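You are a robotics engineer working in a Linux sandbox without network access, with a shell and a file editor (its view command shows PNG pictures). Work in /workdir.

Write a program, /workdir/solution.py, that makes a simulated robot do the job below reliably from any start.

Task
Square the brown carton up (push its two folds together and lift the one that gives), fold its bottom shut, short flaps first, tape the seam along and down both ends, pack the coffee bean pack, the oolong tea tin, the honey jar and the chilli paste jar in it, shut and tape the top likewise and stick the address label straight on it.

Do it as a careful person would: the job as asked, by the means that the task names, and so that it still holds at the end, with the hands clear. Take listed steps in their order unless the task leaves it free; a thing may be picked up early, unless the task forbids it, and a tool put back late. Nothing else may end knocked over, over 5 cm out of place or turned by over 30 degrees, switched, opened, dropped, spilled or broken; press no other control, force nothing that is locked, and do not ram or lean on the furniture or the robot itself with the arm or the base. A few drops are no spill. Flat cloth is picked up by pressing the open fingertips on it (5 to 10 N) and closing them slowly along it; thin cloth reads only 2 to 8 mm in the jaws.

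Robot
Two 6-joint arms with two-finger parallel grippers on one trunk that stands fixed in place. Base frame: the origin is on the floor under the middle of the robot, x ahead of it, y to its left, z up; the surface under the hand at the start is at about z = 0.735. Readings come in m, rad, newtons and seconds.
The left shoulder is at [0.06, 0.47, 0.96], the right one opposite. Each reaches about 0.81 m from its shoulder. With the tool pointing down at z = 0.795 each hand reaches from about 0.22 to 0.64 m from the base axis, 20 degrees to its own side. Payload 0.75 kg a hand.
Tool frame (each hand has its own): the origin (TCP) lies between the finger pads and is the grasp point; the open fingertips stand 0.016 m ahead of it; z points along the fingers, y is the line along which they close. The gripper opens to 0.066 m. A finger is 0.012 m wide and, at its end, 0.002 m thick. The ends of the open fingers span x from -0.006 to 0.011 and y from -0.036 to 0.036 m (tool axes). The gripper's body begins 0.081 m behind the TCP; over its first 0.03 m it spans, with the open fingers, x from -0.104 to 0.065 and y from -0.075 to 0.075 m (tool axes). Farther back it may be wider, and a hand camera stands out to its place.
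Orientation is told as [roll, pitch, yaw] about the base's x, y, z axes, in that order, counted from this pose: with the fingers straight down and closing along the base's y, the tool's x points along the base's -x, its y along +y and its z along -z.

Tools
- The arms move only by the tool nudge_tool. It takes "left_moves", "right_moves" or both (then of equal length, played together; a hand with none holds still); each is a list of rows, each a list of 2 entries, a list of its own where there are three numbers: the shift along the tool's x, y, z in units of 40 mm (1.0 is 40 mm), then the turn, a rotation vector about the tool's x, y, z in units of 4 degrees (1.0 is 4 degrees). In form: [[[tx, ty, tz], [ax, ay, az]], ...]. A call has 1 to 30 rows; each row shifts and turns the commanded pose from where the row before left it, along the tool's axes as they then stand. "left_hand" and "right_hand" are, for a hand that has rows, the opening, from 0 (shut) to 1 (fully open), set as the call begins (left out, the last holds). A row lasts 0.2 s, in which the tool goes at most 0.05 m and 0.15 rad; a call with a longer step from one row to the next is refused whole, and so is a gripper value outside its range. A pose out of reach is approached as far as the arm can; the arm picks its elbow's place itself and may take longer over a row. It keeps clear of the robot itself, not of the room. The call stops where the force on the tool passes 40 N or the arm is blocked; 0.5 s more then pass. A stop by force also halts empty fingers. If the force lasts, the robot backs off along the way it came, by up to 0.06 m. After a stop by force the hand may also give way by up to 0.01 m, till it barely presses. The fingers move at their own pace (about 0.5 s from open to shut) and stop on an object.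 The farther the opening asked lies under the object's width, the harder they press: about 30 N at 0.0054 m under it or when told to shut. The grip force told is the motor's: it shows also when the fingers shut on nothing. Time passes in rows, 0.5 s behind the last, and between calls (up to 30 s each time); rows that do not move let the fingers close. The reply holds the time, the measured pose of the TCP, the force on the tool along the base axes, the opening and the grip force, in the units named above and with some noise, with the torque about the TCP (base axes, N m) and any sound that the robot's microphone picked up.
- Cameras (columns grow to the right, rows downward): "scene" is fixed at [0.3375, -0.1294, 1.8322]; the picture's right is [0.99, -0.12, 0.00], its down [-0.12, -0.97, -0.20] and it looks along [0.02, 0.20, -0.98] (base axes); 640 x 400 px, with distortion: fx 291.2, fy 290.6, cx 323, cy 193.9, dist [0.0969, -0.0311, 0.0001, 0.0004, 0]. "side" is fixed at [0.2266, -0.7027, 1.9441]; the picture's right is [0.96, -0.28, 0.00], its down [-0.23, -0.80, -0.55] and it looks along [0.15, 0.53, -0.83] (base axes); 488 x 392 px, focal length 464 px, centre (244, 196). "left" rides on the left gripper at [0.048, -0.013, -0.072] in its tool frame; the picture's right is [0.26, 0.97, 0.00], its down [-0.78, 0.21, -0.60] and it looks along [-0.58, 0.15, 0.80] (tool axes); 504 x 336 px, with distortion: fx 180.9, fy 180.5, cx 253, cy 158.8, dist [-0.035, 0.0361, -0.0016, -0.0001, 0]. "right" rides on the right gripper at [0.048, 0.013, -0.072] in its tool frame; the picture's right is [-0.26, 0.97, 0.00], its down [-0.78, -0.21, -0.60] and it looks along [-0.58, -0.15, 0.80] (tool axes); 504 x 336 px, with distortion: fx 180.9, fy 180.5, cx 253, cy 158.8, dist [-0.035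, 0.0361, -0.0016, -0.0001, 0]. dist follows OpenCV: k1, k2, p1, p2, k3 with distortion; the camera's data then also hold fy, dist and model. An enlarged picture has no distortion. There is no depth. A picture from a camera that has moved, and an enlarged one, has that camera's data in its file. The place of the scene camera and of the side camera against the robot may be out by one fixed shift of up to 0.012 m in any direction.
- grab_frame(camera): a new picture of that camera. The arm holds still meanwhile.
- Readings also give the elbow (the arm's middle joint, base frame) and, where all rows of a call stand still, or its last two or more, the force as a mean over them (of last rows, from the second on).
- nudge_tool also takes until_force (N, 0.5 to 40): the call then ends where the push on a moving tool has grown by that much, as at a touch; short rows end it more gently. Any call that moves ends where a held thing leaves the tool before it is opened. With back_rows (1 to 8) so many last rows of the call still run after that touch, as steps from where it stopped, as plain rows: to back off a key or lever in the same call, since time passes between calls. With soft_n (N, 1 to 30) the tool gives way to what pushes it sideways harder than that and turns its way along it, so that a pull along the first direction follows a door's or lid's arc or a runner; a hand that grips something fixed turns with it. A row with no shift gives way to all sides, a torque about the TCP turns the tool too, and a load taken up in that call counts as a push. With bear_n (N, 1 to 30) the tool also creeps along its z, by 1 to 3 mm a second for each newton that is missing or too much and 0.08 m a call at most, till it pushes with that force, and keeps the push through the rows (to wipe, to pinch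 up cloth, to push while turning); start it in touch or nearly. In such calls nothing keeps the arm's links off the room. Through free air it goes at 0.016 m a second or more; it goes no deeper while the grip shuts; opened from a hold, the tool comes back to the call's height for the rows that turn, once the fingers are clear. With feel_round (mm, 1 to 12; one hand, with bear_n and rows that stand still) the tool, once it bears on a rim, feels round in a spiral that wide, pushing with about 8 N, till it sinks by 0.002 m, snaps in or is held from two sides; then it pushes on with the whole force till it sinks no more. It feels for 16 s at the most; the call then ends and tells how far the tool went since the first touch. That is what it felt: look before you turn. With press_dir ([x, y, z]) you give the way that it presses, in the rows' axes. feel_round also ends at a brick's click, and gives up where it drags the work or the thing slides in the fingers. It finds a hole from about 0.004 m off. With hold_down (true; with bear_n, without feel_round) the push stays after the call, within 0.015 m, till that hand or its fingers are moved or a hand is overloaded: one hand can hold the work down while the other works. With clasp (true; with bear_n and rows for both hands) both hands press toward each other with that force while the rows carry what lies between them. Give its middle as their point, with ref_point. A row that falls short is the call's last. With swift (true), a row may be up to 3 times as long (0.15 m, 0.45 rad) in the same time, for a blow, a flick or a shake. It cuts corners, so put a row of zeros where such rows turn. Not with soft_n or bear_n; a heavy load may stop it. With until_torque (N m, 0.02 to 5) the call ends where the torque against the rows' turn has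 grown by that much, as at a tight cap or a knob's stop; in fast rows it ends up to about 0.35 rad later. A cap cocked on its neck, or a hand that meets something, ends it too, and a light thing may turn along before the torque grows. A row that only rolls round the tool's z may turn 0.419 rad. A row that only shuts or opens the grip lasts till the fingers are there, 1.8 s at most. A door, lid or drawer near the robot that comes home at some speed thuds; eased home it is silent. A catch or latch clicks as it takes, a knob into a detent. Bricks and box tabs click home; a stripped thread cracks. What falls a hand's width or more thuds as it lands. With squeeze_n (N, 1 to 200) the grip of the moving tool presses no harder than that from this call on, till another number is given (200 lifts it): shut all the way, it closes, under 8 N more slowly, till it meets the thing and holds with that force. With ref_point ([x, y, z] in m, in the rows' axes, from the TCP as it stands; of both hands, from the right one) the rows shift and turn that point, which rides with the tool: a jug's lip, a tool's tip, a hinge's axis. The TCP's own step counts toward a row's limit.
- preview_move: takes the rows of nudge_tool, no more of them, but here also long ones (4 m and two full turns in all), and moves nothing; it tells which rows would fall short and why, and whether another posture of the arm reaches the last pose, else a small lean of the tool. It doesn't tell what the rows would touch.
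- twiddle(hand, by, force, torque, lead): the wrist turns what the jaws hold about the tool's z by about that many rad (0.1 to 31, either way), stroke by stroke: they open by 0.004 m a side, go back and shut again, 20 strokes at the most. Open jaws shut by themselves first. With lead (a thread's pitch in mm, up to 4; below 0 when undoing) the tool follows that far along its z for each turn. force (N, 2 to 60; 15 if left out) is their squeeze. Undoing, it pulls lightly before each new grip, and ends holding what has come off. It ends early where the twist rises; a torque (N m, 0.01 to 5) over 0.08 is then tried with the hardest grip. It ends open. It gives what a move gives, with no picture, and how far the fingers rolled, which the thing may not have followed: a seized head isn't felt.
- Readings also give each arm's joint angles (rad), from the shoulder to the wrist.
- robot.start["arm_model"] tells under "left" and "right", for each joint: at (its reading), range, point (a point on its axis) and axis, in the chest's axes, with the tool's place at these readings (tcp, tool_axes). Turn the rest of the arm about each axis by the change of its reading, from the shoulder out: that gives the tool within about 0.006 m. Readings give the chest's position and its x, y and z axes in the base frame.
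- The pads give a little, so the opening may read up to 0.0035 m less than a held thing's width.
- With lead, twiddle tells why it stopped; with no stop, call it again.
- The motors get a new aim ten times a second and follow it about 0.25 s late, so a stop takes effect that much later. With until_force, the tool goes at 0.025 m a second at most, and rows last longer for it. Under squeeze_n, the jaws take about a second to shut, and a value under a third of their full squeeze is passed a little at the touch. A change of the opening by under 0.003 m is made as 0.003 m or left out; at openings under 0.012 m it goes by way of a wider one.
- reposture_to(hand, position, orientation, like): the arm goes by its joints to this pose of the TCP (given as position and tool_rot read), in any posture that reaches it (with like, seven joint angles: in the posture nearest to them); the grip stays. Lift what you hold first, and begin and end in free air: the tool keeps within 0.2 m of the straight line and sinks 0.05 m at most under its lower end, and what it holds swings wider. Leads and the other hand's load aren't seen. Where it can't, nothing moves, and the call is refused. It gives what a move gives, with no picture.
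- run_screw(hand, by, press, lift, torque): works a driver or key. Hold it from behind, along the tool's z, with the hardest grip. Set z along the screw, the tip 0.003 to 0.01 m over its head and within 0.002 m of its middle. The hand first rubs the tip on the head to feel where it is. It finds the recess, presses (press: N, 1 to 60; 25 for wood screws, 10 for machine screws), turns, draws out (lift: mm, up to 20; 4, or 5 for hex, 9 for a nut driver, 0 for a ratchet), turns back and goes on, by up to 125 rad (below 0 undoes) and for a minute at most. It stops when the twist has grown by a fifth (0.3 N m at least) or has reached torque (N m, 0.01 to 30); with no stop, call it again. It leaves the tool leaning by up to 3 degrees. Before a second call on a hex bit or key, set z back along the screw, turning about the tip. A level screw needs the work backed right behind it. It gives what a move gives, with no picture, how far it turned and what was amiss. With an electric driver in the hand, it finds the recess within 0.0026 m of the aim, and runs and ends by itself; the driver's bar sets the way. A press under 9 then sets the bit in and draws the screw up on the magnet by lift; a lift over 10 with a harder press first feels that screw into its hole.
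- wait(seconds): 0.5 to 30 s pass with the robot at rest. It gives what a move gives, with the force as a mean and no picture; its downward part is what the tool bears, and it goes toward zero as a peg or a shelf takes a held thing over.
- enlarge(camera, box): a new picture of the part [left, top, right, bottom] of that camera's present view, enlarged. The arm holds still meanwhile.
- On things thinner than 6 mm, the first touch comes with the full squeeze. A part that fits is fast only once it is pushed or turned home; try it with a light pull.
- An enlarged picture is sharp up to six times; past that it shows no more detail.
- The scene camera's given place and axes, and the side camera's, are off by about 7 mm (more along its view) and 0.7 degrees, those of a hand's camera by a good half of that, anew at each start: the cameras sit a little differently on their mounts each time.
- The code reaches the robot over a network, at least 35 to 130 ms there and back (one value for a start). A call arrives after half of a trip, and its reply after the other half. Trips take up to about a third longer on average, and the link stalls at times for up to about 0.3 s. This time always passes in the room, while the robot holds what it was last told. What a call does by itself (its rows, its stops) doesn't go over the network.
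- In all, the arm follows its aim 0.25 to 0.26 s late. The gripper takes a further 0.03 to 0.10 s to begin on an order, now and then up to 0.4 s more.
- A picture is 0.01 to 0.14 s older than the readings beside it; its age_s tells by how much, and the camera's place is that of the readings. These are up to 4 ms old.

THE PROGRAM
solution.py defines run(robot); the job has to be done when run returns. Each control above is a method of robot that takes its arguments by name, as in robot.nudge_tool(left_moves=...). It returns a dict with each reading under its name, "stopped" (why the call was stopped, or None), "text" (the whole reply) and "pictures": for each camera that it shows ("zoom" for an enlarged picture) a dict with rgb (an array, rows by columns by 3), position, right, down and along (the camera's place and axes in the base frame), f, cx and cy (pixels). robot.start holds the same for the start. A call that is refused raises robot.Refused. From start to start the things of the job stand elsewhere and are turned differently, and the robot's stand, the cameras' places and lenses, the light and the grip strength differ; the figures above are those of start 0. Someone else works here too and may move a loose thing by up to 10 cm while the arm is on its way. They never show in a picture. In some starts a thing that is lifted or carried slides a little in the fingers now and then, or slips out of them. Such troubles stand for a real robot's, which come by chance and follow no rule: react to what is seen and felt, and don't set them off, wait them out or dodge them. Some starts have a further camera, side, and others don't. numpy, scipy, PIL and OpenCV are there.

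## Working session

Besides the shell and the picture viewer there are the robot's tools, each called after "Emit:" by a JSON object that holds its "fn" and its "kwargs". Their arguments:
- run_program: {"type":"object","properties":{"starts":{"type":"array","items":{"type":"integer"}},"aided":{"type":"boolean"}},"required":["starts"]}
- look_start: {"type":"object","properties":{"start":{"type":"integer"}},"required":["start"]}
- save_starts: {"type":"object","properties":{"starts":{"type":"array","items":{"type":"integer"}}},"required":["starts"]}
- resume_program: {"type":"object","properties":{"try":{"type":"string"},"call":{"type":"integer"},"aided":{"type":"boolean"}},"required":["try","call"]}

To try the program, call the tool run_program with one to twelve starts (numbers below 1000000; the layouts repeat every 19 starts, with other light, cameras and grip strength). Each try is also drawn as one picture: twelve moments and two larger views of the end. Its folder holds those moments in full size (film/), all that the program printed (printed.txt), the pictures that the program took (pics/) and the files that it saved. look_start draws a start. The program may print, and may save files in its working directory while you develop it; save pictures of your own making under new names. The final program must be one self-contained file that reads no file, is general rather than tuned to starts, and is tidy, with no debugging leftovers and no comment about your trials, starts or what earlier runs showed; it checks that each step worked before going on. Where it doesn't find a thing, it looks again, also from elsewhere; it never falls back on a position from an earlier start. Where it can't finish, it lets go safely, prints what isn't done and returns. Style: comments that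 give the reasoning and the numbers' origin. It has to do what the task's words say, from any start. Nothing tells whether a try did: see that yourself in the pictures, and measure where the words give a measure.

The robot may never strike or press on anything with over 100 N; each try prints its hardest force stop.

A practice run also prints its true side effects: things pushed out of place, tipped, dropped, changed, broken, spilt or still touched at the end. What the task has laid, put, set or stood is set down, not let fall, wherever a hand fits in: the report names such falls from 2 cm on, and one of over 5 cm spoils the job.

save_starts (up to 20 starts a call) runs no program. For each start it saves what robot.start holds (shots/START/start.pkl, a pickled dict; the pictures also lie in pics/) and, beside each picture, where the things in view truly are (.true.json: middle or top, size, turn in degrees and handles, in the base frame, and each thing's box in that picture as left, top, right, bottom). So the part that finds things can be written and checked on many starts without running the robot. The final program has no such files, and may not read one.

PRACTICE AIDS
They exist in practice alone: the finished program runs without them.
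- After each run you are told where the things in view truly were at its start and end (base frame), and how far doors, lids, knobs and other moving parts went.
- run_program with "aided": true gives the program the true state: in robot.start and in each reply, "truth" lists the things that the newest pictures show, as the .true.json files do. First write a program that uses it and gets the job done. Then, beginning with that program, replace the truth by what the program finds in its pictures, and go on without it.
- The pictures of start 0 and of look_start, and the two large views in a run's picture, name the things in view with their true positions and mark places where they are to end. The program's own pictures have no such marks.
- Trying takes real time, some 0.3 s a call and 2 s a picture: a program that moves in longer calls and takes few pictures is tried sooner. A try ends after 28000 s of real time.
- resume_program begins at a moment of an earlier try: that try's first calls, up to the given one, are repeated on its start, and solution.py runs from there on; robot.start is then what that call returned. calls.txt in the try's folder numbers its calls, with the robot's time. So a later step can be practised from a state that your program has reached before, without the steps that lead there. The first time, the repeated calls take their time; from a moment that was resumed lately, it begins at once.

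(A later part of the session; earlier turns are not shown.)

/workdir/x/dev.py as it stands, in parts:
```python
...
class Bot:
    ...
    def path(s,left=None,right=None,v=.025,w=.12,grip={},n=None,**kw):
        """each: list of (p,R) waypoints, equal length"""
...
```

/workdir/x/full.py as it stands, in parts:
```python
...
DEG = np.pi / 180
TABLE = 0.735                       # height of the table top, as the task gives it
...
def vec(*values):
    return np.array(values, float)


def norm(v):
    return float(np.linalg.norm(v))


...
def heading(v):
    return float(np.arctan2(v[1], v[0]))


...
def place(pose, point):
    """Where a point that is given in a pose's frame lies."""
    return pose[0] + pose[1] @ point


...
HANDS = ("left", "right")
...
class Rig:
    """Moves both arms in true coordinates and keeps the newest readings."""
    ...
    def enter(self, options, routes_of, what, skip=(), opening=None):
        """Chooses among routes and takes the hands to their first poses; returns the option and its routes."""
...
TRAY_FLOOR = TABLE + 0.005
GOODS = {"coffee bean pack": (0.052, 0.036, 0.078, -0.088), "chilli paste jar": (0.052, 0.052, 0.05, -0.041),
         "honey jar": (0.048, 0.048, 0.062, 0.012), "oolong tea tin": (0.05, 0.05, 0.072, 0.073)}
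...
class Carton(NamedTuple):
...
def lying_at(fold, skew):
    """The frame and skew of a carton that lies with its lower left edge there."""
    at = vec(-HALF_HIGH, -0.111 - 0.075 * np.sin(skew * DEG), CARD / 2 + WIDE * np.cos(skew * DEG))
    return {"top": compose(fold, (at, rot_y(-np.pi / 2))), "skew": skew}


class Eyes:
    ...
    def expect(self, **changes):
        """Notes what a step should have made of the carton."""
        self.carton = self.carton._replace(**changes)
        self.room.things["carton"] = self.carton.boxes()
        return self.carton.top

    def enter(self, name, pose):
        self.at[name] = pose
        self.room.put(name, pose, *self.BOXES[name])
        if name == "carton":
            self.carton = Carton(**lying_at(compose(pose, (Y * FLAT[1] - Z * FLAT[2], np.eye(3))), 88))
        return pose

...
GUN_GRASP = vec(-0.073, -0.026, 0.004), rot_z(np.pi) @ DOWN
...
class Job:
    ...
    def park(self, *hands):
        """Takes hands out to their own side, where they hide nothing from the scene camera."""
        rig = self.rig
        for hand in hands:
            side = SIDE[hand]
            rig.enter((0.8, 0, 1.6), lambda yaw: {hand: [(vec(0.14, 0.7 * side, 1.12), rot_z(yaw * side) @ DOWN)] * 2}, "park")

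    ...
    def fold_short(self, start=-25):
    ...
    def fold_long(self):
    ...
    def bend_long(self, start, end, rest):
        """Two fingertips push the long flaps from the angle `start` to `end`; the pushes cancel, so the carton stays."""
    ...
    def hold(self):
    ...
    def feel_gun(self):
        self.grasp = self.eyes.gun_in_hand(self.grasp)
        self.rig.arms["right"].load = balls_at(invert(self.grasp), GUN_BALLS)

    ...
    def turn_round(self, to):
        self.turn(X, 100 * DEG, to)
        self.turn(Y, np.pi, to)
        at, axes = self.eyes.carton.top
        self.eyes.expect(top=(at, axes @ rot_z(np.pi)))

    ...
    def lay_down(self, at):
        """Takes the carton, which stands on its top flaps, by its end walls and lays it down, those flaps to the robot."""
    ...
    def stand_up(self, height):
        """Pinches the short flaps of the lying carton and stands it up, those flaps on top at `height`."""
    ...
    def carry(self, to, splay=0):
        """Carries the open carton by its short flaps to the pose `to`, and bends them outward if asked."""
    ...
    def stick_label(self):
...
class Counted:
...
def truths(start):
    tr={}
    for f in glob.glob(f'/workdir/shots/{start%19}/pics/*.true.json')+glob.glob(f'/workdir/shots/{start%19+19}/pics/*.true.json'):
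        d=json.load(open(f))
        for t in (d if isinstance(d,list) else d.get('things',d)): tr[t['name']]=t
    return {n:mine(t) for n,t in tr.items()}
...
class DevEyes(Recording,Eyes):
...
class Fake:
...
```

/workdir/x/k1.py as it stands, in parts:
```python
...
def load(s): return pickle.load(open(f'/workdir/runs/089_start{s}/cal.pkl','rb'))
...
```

```bash
cd /workdir && python3 - <<'E'
import sys; sys.path.insert(0,'x')
from full import *
for s in range(19):
    th,at,c,k=pickle.load(open(f'x/lay/{s}.pkl','rb')); T=truths(s)
    f=lambda n:'%s %.2f,%.2f'%(n[:3],*at[n][0][:2])
    lf=th['leaflet'][0][0]; foot=place(lf,vec(-.02,0,-.15))
    print(s,'edge %.2f left %.2f'%tuple(c[:2]),*[f(n) for n in at],'yaw %.0f'%(heading(at['carton'][1][:,0])/DEG),'leaf %.2f,%.2f,%.0f'%(*foot[:2],heading(lf[1][:,1])/DEG-90),[n[:3] for n in GOODS if n in T and norm(at[n][0][:2]-T[n]['centre'][:2])>.04])
E
```

```text
0 edge 0.29 left 0.59 car 0.43,0.01 gun 0.51,-0.23 lab 0.46,-0.39 cof 0.39,0.39 chi 0.45,0.50 hon 0.47,0.41 ool 0.37,0.48 yaw -0 leaf 0.77,0.06,14 []
1 edge 0.21 left 0.55 car 0.37,-0.04 gun 0.46,-0.28 lab 0.38,-0.45 cof 0.32,0.38 chi 0.44,0.43 hon 0.41,0.34 ool 0.35,0.46 yaw 2 leaf 0.67,0.04,11 []
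2 edge 0.27 left 0.63 car 0.42,0.02 gun 0.49,-0.23 lab 0.44,-0.39 cof 0.44,0.29 chi 0.36,0.39 hon 0.45,0.38 ool 0.35,0.30 yaw -6 leaf 0.72,0.13,-12 []
3 edge 0.22 left 0.53 car 0.37,-0.07 gun 0.45,-0.31 lab 0.40,-0.47 cof 0.52,0.22 chi 0.41,0.30 hon 0.50,0.31 ool 0.43,0.21 yaw -1 leaf 0.63,0.01,-3 []
4 edge 0.21 left 0.57 car 0.38,-0.03 gun 0.43,-0.27 lab 0.39,-0.44 cof 0.39,0.40 chi 0.38,0.27 hon 0.32,0.34 ool 0.45,0.33 yaw 6 leaf 0.81,-0.08,1 []
5 edge 0.29 left 0.60 car 0.42,0.01 gun 0.53,-0.25 lab 0.46,-0.40 cof 0.46,0.45 chi 0.55,0.36 hon 0.46,0.36 ool 0.55,0.45 yaw -12 leaf 0.69,-0.01,1 []
6 edge 0.28 left 0.75 car 0.45,0.16 gun 0.51,-0.08 lab 0.45,-0.25 cof 0.49,0.46 chi 0.37,0.51 hon 0.45,0.54 ool 0.40,0.42 yaw 1 leaf 0.69,0.17,-3 []
7 edge 0.24 left 0.65 car 0.38,0.06 gun 0.47,-0.18 lab 0.41,-0.35 cof 0.39,0.53 chi 0.42,0.41 hon 0.34,0.45 ool 0.46,0.49 yaw -1 leaf 0.67,0.15,-6 []
8 edge 0.21 left 0.70 car 0.36,0.11 gun 0.43,-0.15 lab 0.38,-0.30 cof 0.43,0.44 chi 0.30,0.42 hon 0.35,0.49 ool 0.37,0.37 yaw -2 leaf 0.67,0.18,-12 []
9 edge 0.34 left 0.54 car 0.50,-0.05 gun 0.56,-0.31 lab 0.52,-0.48 cof 0.50,0.28 chi 0.54,0.41 hon 0.58,0.33 ool 0.46,0.36 yaw 6 leaf 0.75,0.03,-2 []
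10 edge 0.26 left 0.69 car 0.43,0.11 gun 0.50,-0.16 lab 0.43,-0.30 cof 0.48,0.54 chi 0.35,0.53 hon 0.41,0.60 ool 0.42,0.48 yaw 1 leaf 0.64,0.10,0 []
11 edge 0.32 left 0.52 car 0.49,-0.06 gun 0.53,-0.32 lab 0.48,-0.47 cof 0.52,0.29 chi 0.58,0.40 hon 0.60,0.31 ool 0.50,0.38 yaw -0 leaf 0.71,-0.05,-0 []
12 edge 0.30 left 0.61 car 0.46,0.15 gun 0.51,-0.12 lab 0.47,-0.28 cof 0.52,0.60 chi 0.48,0.48 hon 0.44,0.56 ool 0.56,0.51 yaw -4 leaf 0.78,0.26,-10 []
13 edge 0.23 left 0.77 car 0.38,0.19 gun 0.46,-0.08 lab 0.40,-0.24 cof 0.34,0.64 chi 0.41,0.53 hon 0.32,0.55 ool 0.43,0.62 yaw -3 leaf 0.67,0.27,5 []
14 edge 0.25 left 0.61 car 0.39,0.01 gun 0.48,-0.23 lab 0.42,-0.39 cof 0.70,0.24 chi 0.57,0.50 hon 0.59,0.42 ool 0.49,0.49 yaw -5 leaf 0.68,0.01,5 ['cof']
15 edge 0.29 left 0.69 car 0.45,0.09 gun 0.51,-0.16 lab 0.46,-0.32 cof 0.53,0.48 chi 0.47,0.36 hon 0.44,0.45 ool 0.55,0.39 yaw 3 leaf 0.73,0.08,12 []
16 edge 0.26 left 0.66 car 0.41,0.06 gun 0.47,-0.18 lab 0.44,-0.33 cof 0.43,0.42 chi 0.54,0.36 hon 0.45,0.34 ool 0.51,0.45 yaw -3 leaf 0.70,0.21,-11 []
17 edge 0.26 left 0.61 car 0.44,0.01 gun 0.48,-0.23 lab 0.44,-0.40 cof 0.34,0.33 chi 0.42,0.43 hon 0.43,0.34 ool 0.33,0.42 yaw -0 leaf 0.68,0.08,7 []
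18 edge 0.24 left 0.69 car 0.39,0.10 gun 0.46,-0.14 lab 0.41,-0.30 cof 0.45,0.46 chi 0.34,0.51 hon 0.42,0.54 ool 0.37,0.43 yaw 12 leaf 0.69,0.11,14 []
```

```bash
cd /workdir && cat > x/maps.py <<'E'
import os,sys; os.environ['DRY']='1'
from full import *
import full,io,contextlib
full.P=lambda *a:None; full.explain=lambda *a:None
M=[]; full.log_choice=lambda what,best: M.append((best[0] if best[1] else -1,what))
def trial(step,x,y,z,upper=(0,0,0,0)):
    rig=Rig(Counted(Fake(7))); eyes=DevEyes(rig); job=eyes.job=Job(rig,eyes); eyes.corner=vec(.2,.7,TABLE); job.park(*HANDS)
    eyes.carton=Carton((vec(x,y,z),np.eye(3)),0,upper,(0,)*4 if z>.9 else (90,)*4); eyes.expect(); M.clear()
    try: step(job,vec(x,y,z))
    except Trouble as e: return '  -'+str(e).split()[-2][0]+' '
    return ' %.1f '%min(m for m,w in M)
def strip(phi):
    def f(job,p):
        os.environ['PHI']=str(phi); job.hold(); job.grasp=GUN_GRASP; job.feel_gun(); job.strip()
    return f
def lying(f):
    def g(job,p): job.eyes.expect(**lying_at((vec(p[0],p[1]+.111,TABLE),np.eye(3)),0)); f(job,p)
    return g
def pack(job,p):
    for n in GOODS: job.eyes.enter(n,(vec(.42,p[1]+.36,TRAY_FLOOR),np.eye(3))); job.pack(n)
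def label(job,p): job.eyes.enter('label',(vec(.45,-.35,.81),np.eye(3))); job.stick_label()
STEPS={'short':(lambda j,p:j.fold_short(),(.912,.838),(0,)*4),'long':(lambda j,p:j.fold_long(),(.912,.838),(0,0,46,46)),
 'strip15':(strip(15),(.912,.838),(48,48,60,60)),'strip40':(strip(40),(.912,.838),(48,48,60,60)),
 'turn':(lambda j,p:j.turn_round((p,np.eye(3))),(.912,.838),(90,)*4),'lay':(lambda j,p:j.lay_down(vec(.47,p[1],0)),(.912,),(90,)*4),
 'up':(lying(lambda j,p:j.stand_up(p[2])),(.912,.838),(0,)*4),'carry':(lambda j,p:j.carry((p,np.eye(3)),-70*(p[2]<.9)),(.912,.838),(0,)*4),
 'bend':(lambda j,p:j.bend_long(0,-70,-26),(.838,),(0,0,-32,-32)),'pack':(pack,(.838,),(-26,-26,-32,-32)),'label':(label,(.838,),(90,)*4)}
YS=(-.08,-.04,0,.04,.08,.12,.16)
for name in sys.argv[1:] or STEPS:
    f,zs,up=STEPS[name]; print(name,zs,'y',YS)
    for x in (.34,.38,.42,.46,.5): print(x,' | '.join(''.join(trial(f,x,y,z,up) for y in YS) for z in zs),flush=True)
E
cd x; (python3 maps.py short long strip15 strip40 turn > /tmp/m1 2>&1 &) ; python3 maps.py lay up carry bend pack label > /tmp/m2 2>&1; sleep 20; cat /tmp/m1 /tmp/m2
```

```text
short (0.912, 0.838) y (-0.08, -0.04, 0, 0.04, 0.08, 0.12, 0.16)
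0.34  1.0  1.0  1.0  1.0  1.0  1.0  1.0  |  1.0  1.0  1.0  1.0  1.0  1.0  1.0 
0.38  1.0  1.0  1.0  1.0  1.0  1.0  1.0  |  1.0  1.0  1.0  1.0  1.0  1.0  1.0 
0.42  1.0  1.0  1.0  1.0  1.0  1.0  1.0  |  1.0  1.0  1.0  1.0  1.0  1.0  1.0 
0.46  1.0  1.0  1.0  1.0  1.0  1.0  1.0  |  1.0  1.0  1.0  1.0  1.0  1.0  0.8 
0.5  1.0  1.0  1.0  1.0  1.0  1.0   -s  |  1.0  1.0  1.0  1.0  1.0  0.8   -s 
long (0.912, 0.838) y (-0.08, -0.04, 0, 0.04, 0.08, 0.12, 0.16)
0.34  1.0  1.0  0.7   -f   -f   -f   -f  |   -n   -n   -n   -n   -f   -f   -f 
0.38  1.0  1.0  0.8  0.5  0.2   -f   -f  |  1.0  0.9  0.6  0.4   -f   -f   -f 
0.42  1.0  1.0  1.0  0.7  0.5  0.4  0.3  |  1.0  1.0  1.0  1.0   -f   -f   -f 
0.46  1.0  1.0  1.0  1.0  0.8   -f   -f  |  0.9  1.0  1.0  0.8  0.5  0.3   -f 
0.5   -n  1.0  1.0  0.8   -f   -f   -f  |   -n  1.0  0.8   -n   -f   -f   -f 
strip15 (0.912, 0.838) y (-0.08, -0.04, 0, 0.04, 0.08, 0.12, 0.16)
0.34  0.5  0.8  1.0  1.0  1.0  1.0  1.0  |  0.4  0.5  0.5  0.5  0.5  0.5  0.5 
0.38  1.0  1.0  1.0  1.0  1.0  1.0  1.0  |  0.8  0.8  0.8  0.8  0.8  0.8  0.8 
0.42  1.0  1.0  1.0  1.0  1.0  1.0  1.0  |  1.0  1.0  1.0  1.0  1.0  1.0  1.0 
0.46  1.0  1.0  1.0  1.0  1.0  1.0  0.4  |  1.0  1.0  1.0  1.0  1.0  1.0  1.0 
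0.5  1.0  1.0  1.0  1.0  1.0  1.0   -t  |  1.0  1.0  1.0  1.0  1.0  1.0  0.4 
strip40 (0.912, 0.838) y (-0.08, -0.04, 0, 0.04, 0.08, 0.12, 0.16)
0.34  1.0  1.0  0.9  1.0  1.0  1.0  1.0  |  0.8  0.8  1.0  1.0  1.0  1.0  1.0 
0.38  1.0  1.0  1.0  1.0  1.0  1.0  1.0  |  1.0  1.0  1.0  1.0  1.0  1.0  1.0 
0.42  1.0  1.0  1.0  1.0  1.0  1.0   -i  |  1.0  1.0  1.0  1.0  1.0  1.0  1.0 
0.46  1.0  1.0  1.0  1.0  1.0  1.0   -t  |  1.0  1.0  1.0  1.0  1.0  1.0  1.0 
0.5  1.0  1.0  1.0  1.0  1.0   -i   -t  |  1.0  1.0  1.0  1.0  1.0  1.0   -t 
turn (0.912, 0.838) y (-0.08, -0.04, 0, 0.04, 0.08, 0.12, 0.16)
0.34  1.0  1.0  1.0  1.0  1.0  1.0  1.0  |   -t   -t   -t   -t   -t   -t   -t 
0.38  1.0  1.0  1.0  1.0  1.0  1.0  1.0  |  1.0  1.0  1.0  1.0  1.0  1.0  1.0 
0.42  1.0  1.0  1.0  1.0  1.0  1.0  1.0  |  0.6  1.0  1.0  1.0  1.0  1.0  0.6 
0.46   -t  0.8  1.0  1.0  1.0  1.0  0.2  |   -t  0.2  0.7  1.0  0.9  0.4   -t 
0.5   -t   -t   -t  0.5  0.6   -t   -t  |   -t   -t   -t   -t   -t   -t   -t 
lay (0.912,) y (-0.08, -0.04, 0, 0.04, 0.08, 0.12, 0.16)
0.34  1.0  1.0  1.0  1.0  1.0  1.0  0.9 
0.38  1.0  1.0  1.0  1.0  1.0  1.0  0.9 
0.42  1.0  1.0  1.0  1.0  1.0  1.0  0.9 
0.46  1.0  1.0  1.0  1.0  1.0  1.0  0.9 
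0.5  1.0  1.0  1.0  1.0  1.0  1.0  0.9 
up (0.912, 0.838) y (-0.08, -0.04, 0, 0.04, 0.08, 0.12, 0.16)
0.34   -c   -c   -c   -c   -c   -c   -c  |   -c   -c   -c   -c   -c   -c   -c 
0.38   -c   -c   -c   -c   -c   -c   -c  |   -c   -c   -c   -c   -c   -c   -c 
0.42   -c   -c   -c   -c   -c   -c   -c  |   -c   -c   -c   -c   -c   -c   -c 
0.46  1.0  1.0  1.0  1.0  1.0  1.0  0.8  |  1.0  1.0  1.0  1.0  1.0  1.0  1.0 
0.5  1.0  1.0  1.0  1.0  1.0  1.0  0.9  |  1.0  1.0  1.0  1.0  1.0  1.0  1.0 
carry (0.912, 0.838) y (-0.08, -0.04, 0, 0.04, 0.08, 0.12, 0.16)
0.34  1.0  1.0  1.0  1.0  1.0  1.0  1.0  |  1.0  1.0  1.0  1.0  1.0  1.0  0.9 
0.38  1.0  1.0  1.0  1.0  1.0  1.0  1.0  |  1.0  1.0  1.0  1.0  1.0  1.0   -t 
0.42  1.0  1.0  1.0  1.0  1.0  1.0  1.0  |  1.0  1.0  1.0  1.0  1.0  0.6   -t 
0.46  1.0  1.0  1.0  1.0  1.0  1.0   -t  |  1.0  1.0  1.0  1.0  1.0  0.8   -t 
0.5  1.0  1.0  1.0  1.0  1.0  1.0   -t  |  1.0  1.0  1.0  1.0  1.0   -t   -t 
bend (0.838,) y (-0.08, -0.04, 0, 0.04, 0.08, 0.12, 0.16)
0.34  1.0  1.0  1.0  1.0  1.0  1.0  1.0 
0.38  0.5  1.0  1.0  1.0  1.0  1.0  1.0 
0.42   -l   -l  1.0  1.0  1.0  1.0  1.0 
0.46   -l   -l   -l  0.5  1.0  1.0  1.0 
0.5   -l   -l   -l   -l   -l   -l   -l 
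pack (0.838,) y (-0.08, -0.04, 0, 0.04, 0.08, 0.12, 0.16)
0.34   -b  0.6  0.7  0.7  0.7  0.7  0.7 
0.38   -b  0.5  0.6  0.7  0.7  0.7  0.7 
0.42   -b   -b  0.5  0.6  0.7  0.7  0.7 
0.46   -b   -b   -b  0.5  0.6  0.7  0.7 
0.5   -b   -b   -b   -b  0.5  0.6  0.7 
label (0.838,) y (-0.08, -0.04, 0, 0.04, 0.08, 0.12, 0.16)
0.34  1.0  1.0  1.0  1.0  1.0  1.0  0.9 
0.38  1.0  1.0  1.0  1.0  1.0  1.0   -t 
0.42  1.0  1.0  1.0  1.0  1.0  0.6   -t 
0.46  0.8  1.0  1.0  1.0  0.8   -t   -t 
0.5   -t  0.8  1.0  0.8   -t   -t   -t 
```

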